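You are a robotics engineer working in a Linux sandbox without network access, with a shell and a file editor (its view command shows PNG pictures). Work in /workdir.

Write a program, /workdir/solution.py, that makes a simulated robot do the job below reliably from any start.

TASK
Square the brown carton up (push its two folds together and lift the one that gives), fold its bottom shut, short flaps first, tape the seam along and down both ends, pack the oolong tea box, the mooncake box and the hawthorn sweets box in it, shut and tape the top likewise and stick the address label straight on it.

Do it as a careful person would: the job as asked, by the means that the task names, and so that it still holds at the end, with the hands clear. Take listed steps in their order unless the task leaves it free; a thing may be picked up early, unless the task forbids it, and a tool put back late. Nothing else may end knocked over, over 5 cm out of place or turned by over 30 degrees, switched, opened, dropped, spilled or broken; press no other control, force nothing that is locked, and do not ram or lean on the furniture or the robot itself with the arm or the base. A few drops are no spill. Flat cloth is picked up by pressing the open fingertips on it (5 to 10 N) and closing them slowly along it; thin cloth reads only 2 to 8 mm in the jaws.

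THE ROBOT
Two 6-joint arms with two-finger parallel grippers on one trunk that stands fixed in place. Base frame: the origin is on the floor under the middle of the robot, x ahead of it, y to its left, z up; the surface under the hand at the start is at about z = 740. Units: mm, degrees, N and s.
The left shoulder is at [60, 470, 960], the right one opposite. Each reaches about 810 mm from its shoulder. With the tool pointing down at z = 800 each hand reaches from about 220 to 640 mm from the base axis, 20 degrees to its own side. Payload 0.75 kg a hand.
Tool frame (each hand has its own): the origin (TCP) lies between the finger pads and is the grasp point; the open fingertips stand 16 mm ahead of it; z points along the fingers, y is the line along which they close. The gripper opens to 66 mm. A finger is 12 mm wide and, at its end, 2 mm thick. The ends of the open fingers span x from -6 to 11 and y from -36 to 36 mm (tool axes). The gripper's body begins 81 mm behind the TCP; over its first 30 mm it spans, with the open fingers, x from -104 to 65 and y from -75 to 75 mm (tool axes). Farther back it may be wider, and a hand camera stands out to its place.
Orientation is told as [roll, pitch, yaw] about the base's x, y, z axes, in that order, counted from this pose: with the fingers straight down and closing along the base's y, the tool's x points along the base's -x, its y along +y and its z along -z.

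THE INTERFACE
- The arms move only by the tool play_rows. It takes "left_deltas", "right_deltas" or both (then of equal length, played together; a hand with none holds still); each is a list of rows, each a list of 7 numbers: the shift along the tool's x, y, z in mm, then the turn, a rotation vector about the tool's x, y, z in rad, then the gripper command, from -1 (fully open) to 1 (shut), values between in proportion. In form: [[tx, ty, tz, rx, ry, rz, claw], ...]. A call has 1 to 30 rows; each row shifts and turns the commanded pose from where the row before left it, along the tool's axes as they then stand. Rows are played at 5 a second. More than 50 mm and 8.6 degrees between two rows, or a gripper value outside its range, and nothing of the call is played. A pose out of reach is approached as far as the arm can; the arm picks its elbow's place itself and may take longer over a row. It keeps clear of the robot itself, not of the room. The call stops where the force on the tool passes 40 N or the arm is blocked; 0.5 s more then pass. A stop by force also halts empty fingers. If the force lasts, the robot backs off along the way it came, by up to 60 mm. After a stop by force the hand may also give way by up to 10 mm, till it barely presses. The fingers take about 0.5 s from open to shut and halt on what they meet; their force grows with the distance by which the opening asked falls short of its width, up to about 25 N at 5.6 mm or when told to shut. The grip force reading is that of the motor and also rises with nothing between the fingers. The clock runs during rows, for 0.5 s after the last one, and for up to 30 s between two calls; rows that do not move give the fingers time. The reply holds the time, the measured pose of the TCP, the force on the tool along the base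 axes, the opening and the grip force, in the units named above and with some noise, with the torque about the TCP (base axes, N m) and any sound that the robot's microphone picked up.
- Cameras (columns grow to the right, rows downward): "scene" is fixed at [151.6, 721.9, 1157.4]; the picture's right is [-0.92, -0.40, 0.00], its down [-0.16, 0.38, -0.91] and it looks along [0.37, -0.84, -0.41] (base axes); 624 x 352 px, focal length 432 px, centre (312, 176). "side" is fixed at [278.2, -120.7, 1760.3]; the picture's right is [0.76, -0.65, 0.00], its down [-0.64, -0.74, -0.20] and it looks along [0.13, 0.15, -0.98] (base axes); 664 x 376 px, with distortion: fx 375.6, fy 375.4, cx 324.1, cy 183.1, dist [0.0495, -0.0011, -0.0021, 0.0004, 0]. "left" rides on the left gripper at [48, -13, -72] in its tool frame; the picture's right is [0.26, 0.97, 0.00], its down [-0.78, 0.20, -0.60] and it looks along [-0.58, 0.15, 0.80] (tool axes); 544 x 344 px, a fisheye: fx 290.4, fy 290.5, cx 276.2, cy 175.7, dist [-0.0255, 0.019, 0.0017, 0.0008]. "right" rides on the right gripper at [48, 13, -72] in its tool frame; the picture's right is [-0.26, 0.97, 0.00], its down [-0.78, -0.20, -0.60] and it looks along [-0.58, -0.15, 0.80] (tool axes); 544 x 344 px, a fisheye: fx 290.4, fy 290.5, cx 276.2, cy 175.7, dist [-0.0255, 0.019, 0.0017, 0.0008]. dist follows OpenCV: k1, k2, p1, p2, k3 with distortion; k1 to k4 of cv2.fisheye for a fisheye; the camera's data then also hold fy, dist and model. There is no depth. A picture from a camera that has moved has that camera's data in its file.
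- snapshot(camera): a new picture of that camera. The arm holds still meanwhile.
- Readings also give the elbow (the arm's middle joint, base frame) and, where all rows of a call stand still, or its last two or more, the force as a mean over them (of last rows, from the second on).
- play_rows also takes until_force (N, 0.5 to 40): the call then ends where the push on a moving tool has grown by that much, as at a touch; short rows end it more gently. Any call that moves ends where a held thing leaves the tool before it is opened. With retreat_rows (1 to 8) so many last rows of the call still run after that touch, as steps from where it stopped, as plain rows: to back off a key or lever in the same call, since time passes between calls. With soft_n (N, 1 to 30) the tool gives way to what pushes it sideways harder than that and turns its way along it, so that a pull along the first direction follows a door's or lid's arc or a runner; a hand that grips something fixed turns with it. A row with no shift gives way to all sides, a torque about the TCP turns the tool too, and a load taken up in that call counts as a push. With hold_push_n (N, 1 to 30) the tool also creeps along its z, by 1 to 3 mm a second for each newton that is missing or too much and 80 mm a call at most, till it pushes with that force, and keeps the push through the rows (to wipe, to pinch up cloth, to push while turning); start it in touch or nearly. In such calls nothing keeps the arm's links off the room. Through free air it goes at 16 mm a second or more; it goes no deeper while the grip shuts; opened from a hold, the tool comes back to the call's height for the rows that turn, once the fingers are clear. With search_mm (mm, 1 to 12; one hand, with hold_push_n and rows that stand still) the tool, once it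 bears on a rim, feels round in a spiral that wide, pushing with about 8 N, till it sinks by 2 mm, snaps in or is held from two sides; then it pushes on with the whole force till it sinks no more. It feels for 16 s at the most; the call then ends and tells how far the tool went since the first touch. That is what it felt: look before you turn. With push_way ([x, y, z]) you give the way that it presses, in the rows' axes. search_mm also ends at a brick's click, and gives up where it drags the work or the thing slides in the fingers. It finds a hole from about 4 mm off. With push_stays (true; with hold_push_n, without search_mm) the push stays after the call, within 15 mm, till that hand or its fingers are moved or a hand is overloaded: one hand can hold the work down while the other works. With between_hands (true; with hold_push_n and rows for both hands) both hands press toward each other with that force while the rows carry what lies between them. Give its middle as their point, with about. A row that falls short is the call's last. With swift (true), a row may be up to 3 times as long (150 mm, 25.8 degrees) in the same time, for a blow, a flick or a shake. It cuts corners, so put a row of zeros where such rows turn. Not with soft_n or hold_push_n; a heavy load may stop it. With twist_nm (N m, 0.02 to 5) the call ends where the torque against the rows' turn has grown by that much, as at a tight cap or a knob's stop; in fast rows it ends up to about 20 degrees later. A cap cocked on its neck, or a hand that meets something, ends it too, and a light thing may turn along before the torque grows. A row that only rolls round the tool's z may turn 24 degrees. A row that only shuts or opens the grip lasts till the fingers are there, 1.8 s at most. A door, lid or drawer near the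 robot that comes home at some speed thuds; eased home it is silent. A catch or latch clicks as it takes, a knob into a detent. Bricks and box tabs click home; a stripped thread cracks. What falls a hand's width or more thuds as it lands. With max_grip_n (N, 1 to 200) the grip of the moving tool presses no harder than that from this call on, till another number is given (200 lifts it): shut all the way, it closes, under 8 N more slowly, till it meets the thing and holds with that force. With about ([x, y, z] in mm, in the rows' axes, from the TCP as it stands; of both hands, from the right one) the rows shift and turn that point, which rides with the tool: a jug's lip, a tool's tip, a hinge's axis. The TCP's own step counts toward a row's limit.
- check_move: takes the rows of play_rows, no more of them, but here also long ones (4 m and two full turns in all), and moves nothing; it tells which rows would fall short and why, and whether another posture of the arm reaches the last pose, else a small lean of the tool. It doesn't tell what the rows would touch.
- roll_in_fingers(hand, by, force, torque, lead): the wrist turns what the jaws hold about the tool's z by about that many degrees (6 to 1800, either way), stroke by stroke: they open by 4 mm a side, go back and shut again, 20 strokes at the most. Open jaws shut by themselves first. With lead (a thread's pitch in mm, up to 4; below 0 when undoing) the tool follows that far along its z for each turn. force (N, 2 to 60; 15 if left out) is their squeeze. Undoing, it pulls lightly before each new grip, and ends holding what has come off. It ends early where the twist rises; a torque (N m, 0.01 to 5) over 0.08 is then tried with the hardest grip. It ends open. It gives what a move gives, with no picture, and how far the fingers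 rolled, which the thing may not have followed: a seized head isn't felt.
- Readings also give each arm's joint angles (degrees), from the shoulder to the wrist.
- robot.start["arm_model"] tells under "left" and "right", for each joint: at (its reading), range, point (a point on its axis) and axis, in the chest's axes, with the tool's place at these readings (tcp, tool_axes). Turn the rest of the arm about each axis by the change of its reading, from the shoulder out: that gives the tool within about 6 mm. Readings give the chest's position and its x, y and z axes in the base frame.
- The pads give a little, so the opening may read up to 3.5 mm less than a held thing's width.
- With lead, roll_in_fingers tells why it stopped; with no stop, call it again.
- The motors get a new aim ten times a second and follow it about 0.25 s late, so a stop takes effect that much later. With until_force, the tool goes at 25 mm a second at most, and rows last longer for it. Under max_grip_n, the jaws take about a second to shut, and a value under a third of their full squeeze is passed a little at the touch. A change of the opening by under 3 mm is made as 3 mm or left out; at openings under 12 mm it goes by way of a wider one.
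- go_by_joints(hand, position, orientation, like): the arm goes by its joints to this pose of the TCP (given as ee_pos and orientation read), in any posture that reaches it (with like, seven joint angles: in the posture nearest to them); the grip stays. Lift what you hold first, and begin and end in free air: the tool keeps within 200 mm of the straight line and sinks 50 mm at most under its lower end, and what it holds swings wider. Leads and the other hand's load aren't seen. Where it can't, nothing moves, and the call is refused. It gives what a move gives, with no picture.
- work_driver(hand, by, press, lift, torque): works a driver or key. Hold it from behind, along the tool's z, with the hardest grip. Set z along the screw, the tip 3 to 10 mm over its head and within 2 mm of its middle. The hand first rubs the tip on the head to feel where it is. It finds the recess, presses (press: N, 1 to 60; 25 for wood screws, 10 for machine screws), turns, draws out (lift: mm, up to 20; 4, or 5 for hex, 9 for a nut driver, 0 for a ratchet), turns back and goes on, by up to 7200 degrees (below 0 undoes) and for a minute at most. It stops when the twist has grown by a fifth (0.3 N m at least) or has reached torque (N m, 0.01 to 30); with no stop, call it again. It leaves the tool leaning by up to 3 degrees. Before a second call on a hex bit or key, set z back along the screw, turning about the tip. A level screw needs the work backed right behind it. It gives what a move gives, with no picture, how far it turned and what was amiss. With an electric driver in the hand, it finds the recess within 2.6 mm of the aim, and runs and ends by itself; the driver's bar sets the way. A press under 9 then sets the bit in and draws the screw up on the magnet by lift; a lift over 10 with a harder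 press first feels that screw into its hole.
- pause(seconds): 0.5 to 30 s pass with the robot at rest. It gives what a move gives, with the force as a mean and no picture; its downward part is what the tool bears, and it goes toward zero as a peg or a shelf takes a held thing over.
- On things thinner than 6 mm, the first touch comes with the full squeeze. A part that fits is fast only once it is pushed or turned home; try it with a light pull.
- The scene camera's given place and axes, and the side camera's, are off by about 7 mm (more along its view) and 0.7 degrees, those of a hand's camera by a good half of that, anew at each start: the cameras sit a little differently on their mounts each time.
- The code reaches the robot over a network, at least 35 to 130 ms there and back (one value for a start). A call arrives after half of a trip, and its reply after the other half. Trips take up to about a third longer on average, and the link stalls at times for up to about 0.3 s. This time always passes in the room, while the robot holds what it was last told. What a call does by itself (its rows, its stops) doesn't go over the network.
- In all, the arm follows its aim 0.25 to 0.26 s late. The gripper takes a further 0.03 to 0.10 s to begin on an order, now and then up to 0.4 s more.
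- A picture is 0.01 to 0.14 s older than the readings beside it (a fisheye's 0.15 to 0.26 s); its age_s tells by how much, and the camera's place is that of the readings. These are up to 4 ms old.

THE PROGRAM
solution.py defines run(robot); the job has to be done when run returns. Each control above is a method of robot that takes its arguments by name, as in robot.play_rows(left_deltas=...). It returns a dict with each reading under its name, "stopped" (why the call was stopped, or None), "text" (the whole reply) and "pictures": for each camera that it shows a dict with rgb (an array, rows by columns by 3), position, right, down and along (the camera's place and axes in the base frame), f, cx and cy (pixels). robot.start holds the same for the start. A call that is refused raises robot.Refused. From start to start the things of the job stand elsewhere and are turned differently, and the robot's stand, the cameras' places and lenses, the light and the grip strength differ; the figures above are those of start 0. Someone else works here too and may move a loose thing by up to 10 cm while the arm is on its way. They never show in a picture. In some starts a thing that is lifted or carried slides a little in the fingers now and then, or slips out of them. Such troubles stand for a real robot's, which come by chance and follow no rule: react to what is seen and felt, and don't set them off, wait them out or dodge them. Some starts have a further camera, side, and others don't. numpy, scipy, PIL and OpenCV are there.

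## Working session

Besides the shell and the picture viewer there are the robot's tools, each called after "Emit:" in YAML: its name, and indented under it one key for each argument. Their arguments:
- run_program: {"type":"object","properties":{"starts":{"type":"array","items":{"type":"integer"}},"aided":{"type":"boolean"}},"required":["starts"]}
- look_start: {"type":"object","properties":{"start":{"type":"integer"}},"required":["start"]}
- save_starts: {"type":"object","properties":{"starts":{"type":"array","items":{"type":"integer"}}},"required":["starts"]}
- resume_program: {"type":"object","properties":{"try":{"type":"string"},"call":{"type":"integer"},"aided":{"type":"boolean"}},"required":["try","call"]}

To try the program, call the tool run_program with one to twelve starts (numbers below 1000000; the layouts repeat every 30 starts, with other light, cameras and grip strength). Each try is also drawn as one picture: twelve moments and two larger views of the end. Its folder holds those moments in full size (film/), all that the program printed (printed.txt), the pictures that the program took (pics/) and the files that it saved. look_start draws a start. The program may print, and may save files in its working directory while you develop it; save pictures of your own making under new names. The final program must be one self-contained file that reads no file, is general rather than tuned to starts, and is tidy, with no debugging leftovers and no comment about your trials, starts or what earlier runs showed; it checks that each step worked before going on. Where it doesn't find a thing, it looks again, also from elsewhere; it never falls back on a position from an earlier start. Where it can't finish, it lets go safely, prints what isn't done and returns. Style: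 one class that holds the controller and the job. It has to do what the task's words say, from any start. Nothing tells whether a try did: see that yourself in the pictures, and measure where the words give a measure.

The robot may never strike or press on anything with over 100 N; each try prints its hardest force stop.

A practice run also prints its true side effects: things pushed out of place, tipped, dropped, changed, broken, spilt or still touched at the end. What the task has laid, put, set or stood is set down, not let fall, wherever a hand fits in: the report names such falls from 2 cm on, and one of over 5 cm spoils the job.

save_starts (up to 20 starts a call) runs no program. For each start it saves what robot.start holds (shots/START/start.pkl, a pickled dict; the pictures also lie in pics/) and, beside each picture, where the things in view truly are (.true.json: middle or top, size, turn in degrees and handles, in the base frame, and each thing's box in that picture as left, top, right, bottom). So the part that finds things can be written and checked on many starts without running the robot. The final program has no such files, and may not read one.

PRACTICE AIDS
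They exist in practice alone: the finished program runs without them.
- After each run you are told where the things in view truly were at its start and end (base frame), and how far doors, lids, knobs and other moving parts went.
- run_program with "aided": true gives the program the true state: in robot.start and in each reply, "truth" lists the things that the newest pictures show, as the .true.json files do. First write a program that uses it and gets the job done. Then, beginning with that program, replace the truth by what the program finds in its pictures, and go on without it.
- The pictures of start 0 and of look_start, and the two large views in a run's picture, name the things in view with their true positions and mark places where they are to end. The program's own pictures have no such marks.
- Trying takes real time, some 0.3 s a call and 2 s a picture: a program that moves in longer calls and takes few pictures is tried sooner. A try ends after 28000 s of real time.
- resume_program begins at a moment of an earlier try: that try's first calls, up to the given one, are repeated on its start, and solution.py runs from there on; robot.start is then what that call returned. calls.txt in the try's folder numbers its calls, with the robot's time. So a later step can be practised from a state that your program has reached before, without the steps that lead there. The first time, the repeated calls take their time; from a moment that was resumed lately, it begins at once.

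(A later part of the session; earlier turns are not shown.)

```bash
cd /workdir; for n in 026 028 029 034 035 038; do echo "## $n"; cut -c1-170 runs/${n}_start7/printed.txt; done
```

```text
## 026
#3 press  l 415 228 757 | -0 -15 -88 | lag -1 -3 9 | F -3 3 6 | w 18.6
#4 press  r 429 -159 759 | 0 -40 92 | lag -1 -1 9 | F -4 -4 8 | w 19.8
#5   l 423 221 757 | 0 -14 -88 | lag 6 18 9 | F -8 22 15 | w 20.2
#5   r 439 -139 760 | -0 -39 91 | lag 11 -21 10 | F -5 -25 8 | w 20.2
      T [421.0, 114.0, 742.0] -88.0 0 kb=0 kt=0 kw=178 fb=0 ft=0 lb=0 lt=0 lw=2 rb=0 rt=0 rw=2
#6   r 434 -137 782 | 2 -37 89 | lag 7 -27 -18 | F -1 -20 -1 | w 20.2
      T [422.0, 114.0, 742.0] -89.0 0 kb=0 kt=0 kw=169 fb=0 ft=0 lb=0 lt=0 lw=10 rb=0 rt=0 rw=10
#7 35  l 425 221 757 | 1 -15 -89 | lag 8 17 9 | F -5 26 18 | w 20.5
#7 35  r 440 -130 807 | 1 -37 89 | lag 13 -29 -11 | F -0 -22 3 | w 19.8
      T [423.0, 113.0, 742.0] -88.0 0 kb=0 kt=0 kw=158 fb=0 ft=0 lb=0 lt=0 lw=21 rb=0 rt=0 rw=21
#8 80  l 425 220 757 | 2 -33 -89 | lag 9 5 11 | F -1 11 7 | w 19.5
#8 80  r 433 -34 896 | -2 -38 92 | lag 8 -6 19 | F -2 -6 7 | w 20.5
      T [423.0, 107.0, 744.0] -91.0 2 kb=0 kt=0 kw=99 fb=0 ft=0 lb=0 lt=0 lw=80 rb=0 rt=0 rw=80
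#9 100  l 421 214 757 | 1 -34 -88 | lag 5 -2 11 | F -1 2 7 | w 19.5
#9 100  r 427 15 899 | -1 -31 92 | lag 4 -3 17 | F -4 -6 3 | w 20.2
      T [417.0, 97.0, 742.0] -90.0 0 kb=0 kt=0 kw=78 fb=0 ft=0 lb=0 lt=0 lw=101 rb=0 rt=0 rw=101
      T [417.0, 97.0, 742.0] -90.0 0 kb=0 kt=0 kw=77 fb=0 ft=0 lb=0 lt=0 lw=102 rb=0 rt=0 rw=102
#12 125  r 424 72 878 | -0 -23 92 | lag 3 -1 14 | F -6 -8 2 | w 20.2
      T [416.0, 98.0, 742.0] -90.0 0 kb=0 kt=0 kw=54 fb=0 ft=0 lb=0 lt=0 lw=125 rb=0 rt=0 rw=125
REACH right row 0 out of reach [420.9  82.1 856.4] from [-51.8  60.3  28.9 -14.8  73.1  42.3]
## 028
#13   r 415 68 848 | 1 -34 90 | lag -1 -5 -3 | F -1 -3 -1 | w 20.2
      T [414.0, 102.0, 742.0] -90.0 0 kb=0 kt=0 kw=47 fb=0 ft=0 lb=0 lt=0 lw=132 rb=0 rt=0 rw=132
#14   r 416 71 846 | -0 -36 90 | lag 0 -0 11 | F 3 2 3 | w 20.2
      T [415.0, 106.0, 742.0] -90.0 0 kb=0 kt=0 kw=47 fb=0 ft=0 lb=0 lt=0 lw=132 rb=0 rt=0 rw=132
#15   r 418 73 839 | -2 -38 91 | lag 2 7 36 | F 1 -1 18 | w 20.2
      T [416.0, 109.0, 742.0] -90.0 0 kb=0 kt=0 kw=45 fb=0 ft=0 lb=0 lt=0 lw=135 rb=0 rt=0 rw=135
#17   r 416 -9 875 | 1 -34 89 | lag -0 0 -10 | F 4 5 -2 | w 20.2
      T [416.0, 120.0, 742.0] -90.0 0 kb=0 kt=0 kw=94 fb=0 ft=0 lb=0 lt=0 lw=85 rb=0 rt=0 rw=85
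#18   r 415 -104 942 | 1 -35 89 | lag -1 2 -3 | F 5 3 -1 | w 20.2
      T [416.0, 120.0, 742.0] -90.0 0 kb=0 kt=0 kw=94 fb=0 ft=0 lb=0 lt=0 lw=85 rb=0 rt=0 rw=85
      T [416.0, 120.0, 742.0] -90.0 0 kb=0 kt=0 kw=94 fb=0 ft=0 lb=0 lt=0 lw=85 rb=0 rt=0 rw=85
## 029
      T [416.0, 109.0, 742.0] -90.0 0 kb=0 kt=0 kw=45 fb=0 ft=0 lb=0 lt=0 lw=135 rb=0 rt=0 rw=135
#17   r 415 -79 940 | 1 -35 89 | lag -1 2 -5 | F 5 4 -1 | w 20.2
      T [416.0, 129.0, 742.0] -90.0 0 kb=0 kt=0 kw=87 fb=0 ft=0 lb=0 lt=0 lw=92 rb=0 rt=0 rw=92
      T [416.0, 129.0, 742.0] -90.0 0 kb=0 kt=0 kw=87 fb=0 ft=0 lb=0 lt=0 lw=92 rb=0 rt=0 rw=92
## 034
#19   l 328 330 1013 | 62 -10 -107 | lag -2 -0 3 | F 2 -2 1 | w 65.9
#21   l 340 126 895 | 80 -3 -110 | lag -3 -1 7 | F -1 2 3 | w 65.9
#22   l 344 127 889 | 80 -3 -110 | lag -2 -1 8 | F -2 2 4 | w 65.9
      T [417.0, 129.0, 742.0] -90.0 0 kb=1 kt=0 kw=88 fb=0 ft=0 lb=0 lt=0 lw=91 rb=0 rt=0 rw=91
#23   l 345 126 888 | 81 -3 -110 | lag -1 -2 7 | F -1 3 3 | w 2.6
#24 grip  l 345 126 888 | 81 -3 -110 | lag -1 -2 7 | F -0 3 3 | w 2.6
      T [418.0, 129.0, 742.0] -92.0 1 kb=-7 kt=0 kw=89 fb=0 ft=0 lb=0 lt=0 lw=90 rb=0 rt=0 rw=90
#25   l 345 127 952 | 66 -7 -108 | lag -5 2 -7 | F -1 -0 -3 | w 2.6
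      T [353.0, 132.0, 792.0] -91.0 25 kb=0 kt=0 kw=89 fb=0 ft=0 lb=0 lt=0 lw=90 rb=0 rt=0 rw=90
      T back wall [413.0, 132.0, 923.0] now=89.7
#26   l 396 112 1014 | 32 -17 -101 | lag -4 2 4 | F -3 3 -2 | w 2.6
      T [310.0, 113.0, 878.0] -91.0 59 kb=-1 kt=0 kw=90 fb=0 ft=0 lb=0 lt=0 lw=89 rb=0 rt=0 rw=89
      T back wall [433.0, 113.0, 953.0] now=90.6
#27   l 458 91 985 | -10 -20 -87 | lag -2 1 5 | F -6 5 -3 | w 2.6
      T [304.0, 94.0, 936.0] -90.0 98 kb=-1 kt=0 kw=91 fb=0 ft=0 lb=0 lt=0 lw=88 rb=0 rt=0 rw=88
      T back wall [446.0, 90.0, 916.0] now=91.3
#29   l 460 90 942 | -10 -20 -87 | lag -0 -1 10 | F 1 0 1 | w 2.6
      T [307.0, 91.0, 892.0] -89.0 98 kb=-1 kt=0 kw=91 fb=0 ft=0 lb=0 lt=0 lw=88 rb=0 rt=0 rw=88
#30   l 458 87 930 | -3 -20 -88 | lag -2 -3 -2 | F 6 -5 4 | w 2.6
      T [308.0, 89.0, 879.0] -89.0 97 kb=2 kt=1 kw=91 fb=0 ft=0 lb=0 lt=0 lw=88 rb=0 rt=0 rw=88
#31   l 458 88 929 | -3 -20 -89 | lag -2 -3 -3 | F 4 -4 2 | w 33.3
#33   l 460 114 988 | -4 -19 -89 | lag -3 -3 -19 | F -1 1 -2 | w 33.6
      T [300.0, 91.0, 861.0] -89.0 90 kb=0 kt=1 kw=91 fb=0 ft=0 lb=0 lt=0 lw=88 rb=0 rt=0 rw=88
## 035
#35   l 379 236 1048 | -25 -9 -1 | lag -0 -1 -4 | F 4 -2 2 | w 0.0
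#35   r 377 -55 1038 | 23 -9 0 | lag -2 1 -14 | F 0 -0 -4 | w 0.0
#36   l 380 224 978 | -26 -10 0 | lag 0 2 11 | F 1 -0 2 | w 0.0
#36   r 378 -42 980 | 25 -11 -0 | lag -1 -0 13 | F 1 1 2 | w 0.0
      T [301.0, 91.0, 862.0] -89.0 90 kb=0 kt=1 kw=91 fb=0 ft=0 lb=4 lt=0 lw=88 rb=4 rt=0 rw=88
#38   l 378 186 970 | -25 -10 0 | lag -1 7 6 | F -4 7 1 | w 0.0
#38   r 382 -5 973 | 24 -11 -0 | lag 2 -7 9 | F -4 -10 0 | w 0.0
      T [304.0, 91.0, 861.0] -89.0 90 kb=0 kt=3 kw=92 fb=0 ft=0 lb=18 lt=0 lw=87 rb=18 rt=0 rw=87
      T [305.0, 91.0, 861.0] -89.0 90 kb=0 kt=3 kw=92 fb=0 ft=0 lb=37 lt=0 lw=87 rb=34 rt=0 rw=87
      T [305.0, 91.0, 861.0] -89.0 90 kb=0 kt=2 kw=91 fb=0 ft=0 lb=54 lt=0 lw=88 rb=50 rt=0 rw=88
#41   l 380 154 941 | -26 -11 1 | lag 1 1 14 | F 1 1 5 | w 0.0
#41   r 382 26 944 | 25 -11 -0 | lag 2 -3 16 | F -1 -3 4 | w 0.0
      T [306.0, 90.0, 861.0] -90.0 90 kb=0 kt=2 kw=90 fb=0 ft=0 lb=69 lt=0 lw=89 rb=71 rt=0 rw=89
      T [305.0, 90.0, 861.0] -90.0 90 kb=0 kt=1 kw=90 fb=0 ft=0 lb=86 lt=0 lw=89 rb=86 rt=0 rw=89
      T [304.0, 90.0, 861.0] -90.0 90 kb=0 kt=0 kw=90 fb=-1 ft=0 lb=98 lt=0 lw=89 rb=97 rt=0 rw=89
#44   l 377 158 905 | -26 -11 0 | lag -2 -6 14 | F -1 -4 5 | w 0.0
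#44   r 378 21 908 | 26 -11 -1 | lag -1 4 17 | F 4 6 5 | w 0.0
      T [303.0, 90.0, 861.0] -90.0 90 kb=0 kt=0 kw=91 fb=-4 ft=0 lb=115 lt=0 lw=88 rb=118 rt=0 rw=88
#45   l 377 164 900 | -26 -11 0 | lag -2 -7 15 | F 0 -4 5 | w 0.0
#45   r 378 17 900 | 26 -11 -0 | lag -2 6 15 | F 4 9 11 | w 0.0
      T [302.0, 90.0, 861.0] -90.0 90 kb=0 kt=0 kw=90 fb=-4 ft=0 lb=125 lt=0 lw=89 rb=130 rt=0 rw=89
#47   l 377 165 899 | -26 -11 0 | lag -3 -6 13 | F 0 -4 4 | w 0.0
#47   r 378 16 900 | 26 -11 -0 | lag -2 6 15 | F 4 9 9 | w 0.0
      T [302.0, 90.0, 861.0] -90.0 90 kb=0 kt=0 kw=91 fb=-4 ft=0 lb=128 lt=0 lw=89 rb=130 rt=0 rw=89
#48   l 374 161 941 | -24 -9 -0 | lag -5 1 -8 | F 0 0 -2 | w 0.0
#48   r 376 20 932 | 23 -9 0 | lag -4 -0 -17 | F -0 0 -3 | w 0.0
      T [299.0, 89.0, 861.0] -91.0 90 kb=0 kt=0 kw=91 fb=-1 ft=0 lb=74 lt=0 lw=88 rb=86 rt=0 rw=88
      T [299.0, 89.0, 861.0] -91.0 90 kb=0 kt=0 kw=91 fb=-1 ft=0 lb=74 lt=0 lw=88 rb=76 rt=0 rw=88
## 038
      T [306.0, 82.0, 861.0] -84.0 90 kb=9 kt=0 kw=92 fb=9 ft=1 lb=86 lt=0 lw=87 rb=86 rt=0 rw=87
#61   l 438 99 964 | -1 -32 -90 | lag 8 8 -9 | F 10 -1 1 | w 0.0
#61   r 320 75 980 | 0 -38 90 | lag -13 1 8 | F -9 -8 1 | w 0.0
      T [305.0, 80.0, 861.0] -81.0 90 kb=20 kt=0 kw=92 fb=20 ft=1 lb=86 lt=0 lw=87 rb=86 rt=0 rw=87
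#62   l 428 102 963 | 1 -33 -90 | lag 13 9 0 | F 14 -1 5 | w 0.0
#62   r 329 78 973 | 0 -38 90 | lag -19 6 11 | F -11 -6 2 | w 0.0
      T [301.0, 80.0, 861.0] -81.0 90 kb=24 kt=0 kw=91 fb=38 ft=4 lb=86 lt=0 lw=88 rb=86 rt=0 rw=88
#63   l 413 102 954 | 1 -34 -90 | lag 9 4 6 | F 10 -4 6 | w 0.0
#63   r 344 74 966 | -0 -39 90 | lag -14 7 18 | F -5 0 5 | w 0.0
      T [299.0, 78.0, 861.0] -81.0 90 kb=47 kt=-1 kw=90 fb=56 ft=4 lb=87 lt=0 lw=89 rb=87 rt=0 rw=89
      T [300.0, 74.0, 861.0] -81.0 90 kb=72 kt=0 kw=88 fb=73 ft=3 lb=89 lt=0 lw=91 rb=89 rt=0 rw=91
#65   l 403 101 936 | 1 -34 -91 | lag 3 -0 14 | F 6 -3 7 | w 0.0
#65   r 355 70 943 | -1 -39 90 | lag -8 6 22 | F -1 4 6 | w 0.0
      T [300.0, 73.0, 861.0] -81.0 90 kb=79 kt=0 kw=87 fb=82 ft=3 lb=89 lt=0 lw=92 rb=89 rt=0 rw=92
#66   l 403 100 933 | 1 -34 -91 | lag 2 -1 19 | F 1 1 8 | w 0.0
#66   r 357 68 936 | -1 -39 90 | lag -6 4 23 | F 1 4 7 | w 0.0
      T [301.0, 71.0, 861.0] -81.0 90 kb=84 kt=0 kw=87 fb=89 ft=2 lb=89 lt=0 lw=92 rb=89 rt=0 rw=92
      T [292.0, 76.0, 861.0] -80.0 90 kb=42 kt=-1 kw=90 fb=51 ft=1 lb=87 lt=0 lw=89 rb=86 rt=0 rw=89
      T [293.0, 76.0, 861.0] -80.0 90 kb=42 kt=0 kw=90 fb=49 ft=1 lb=87 lt=0 lw=89 rb=86 rt=0 rw=89
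```

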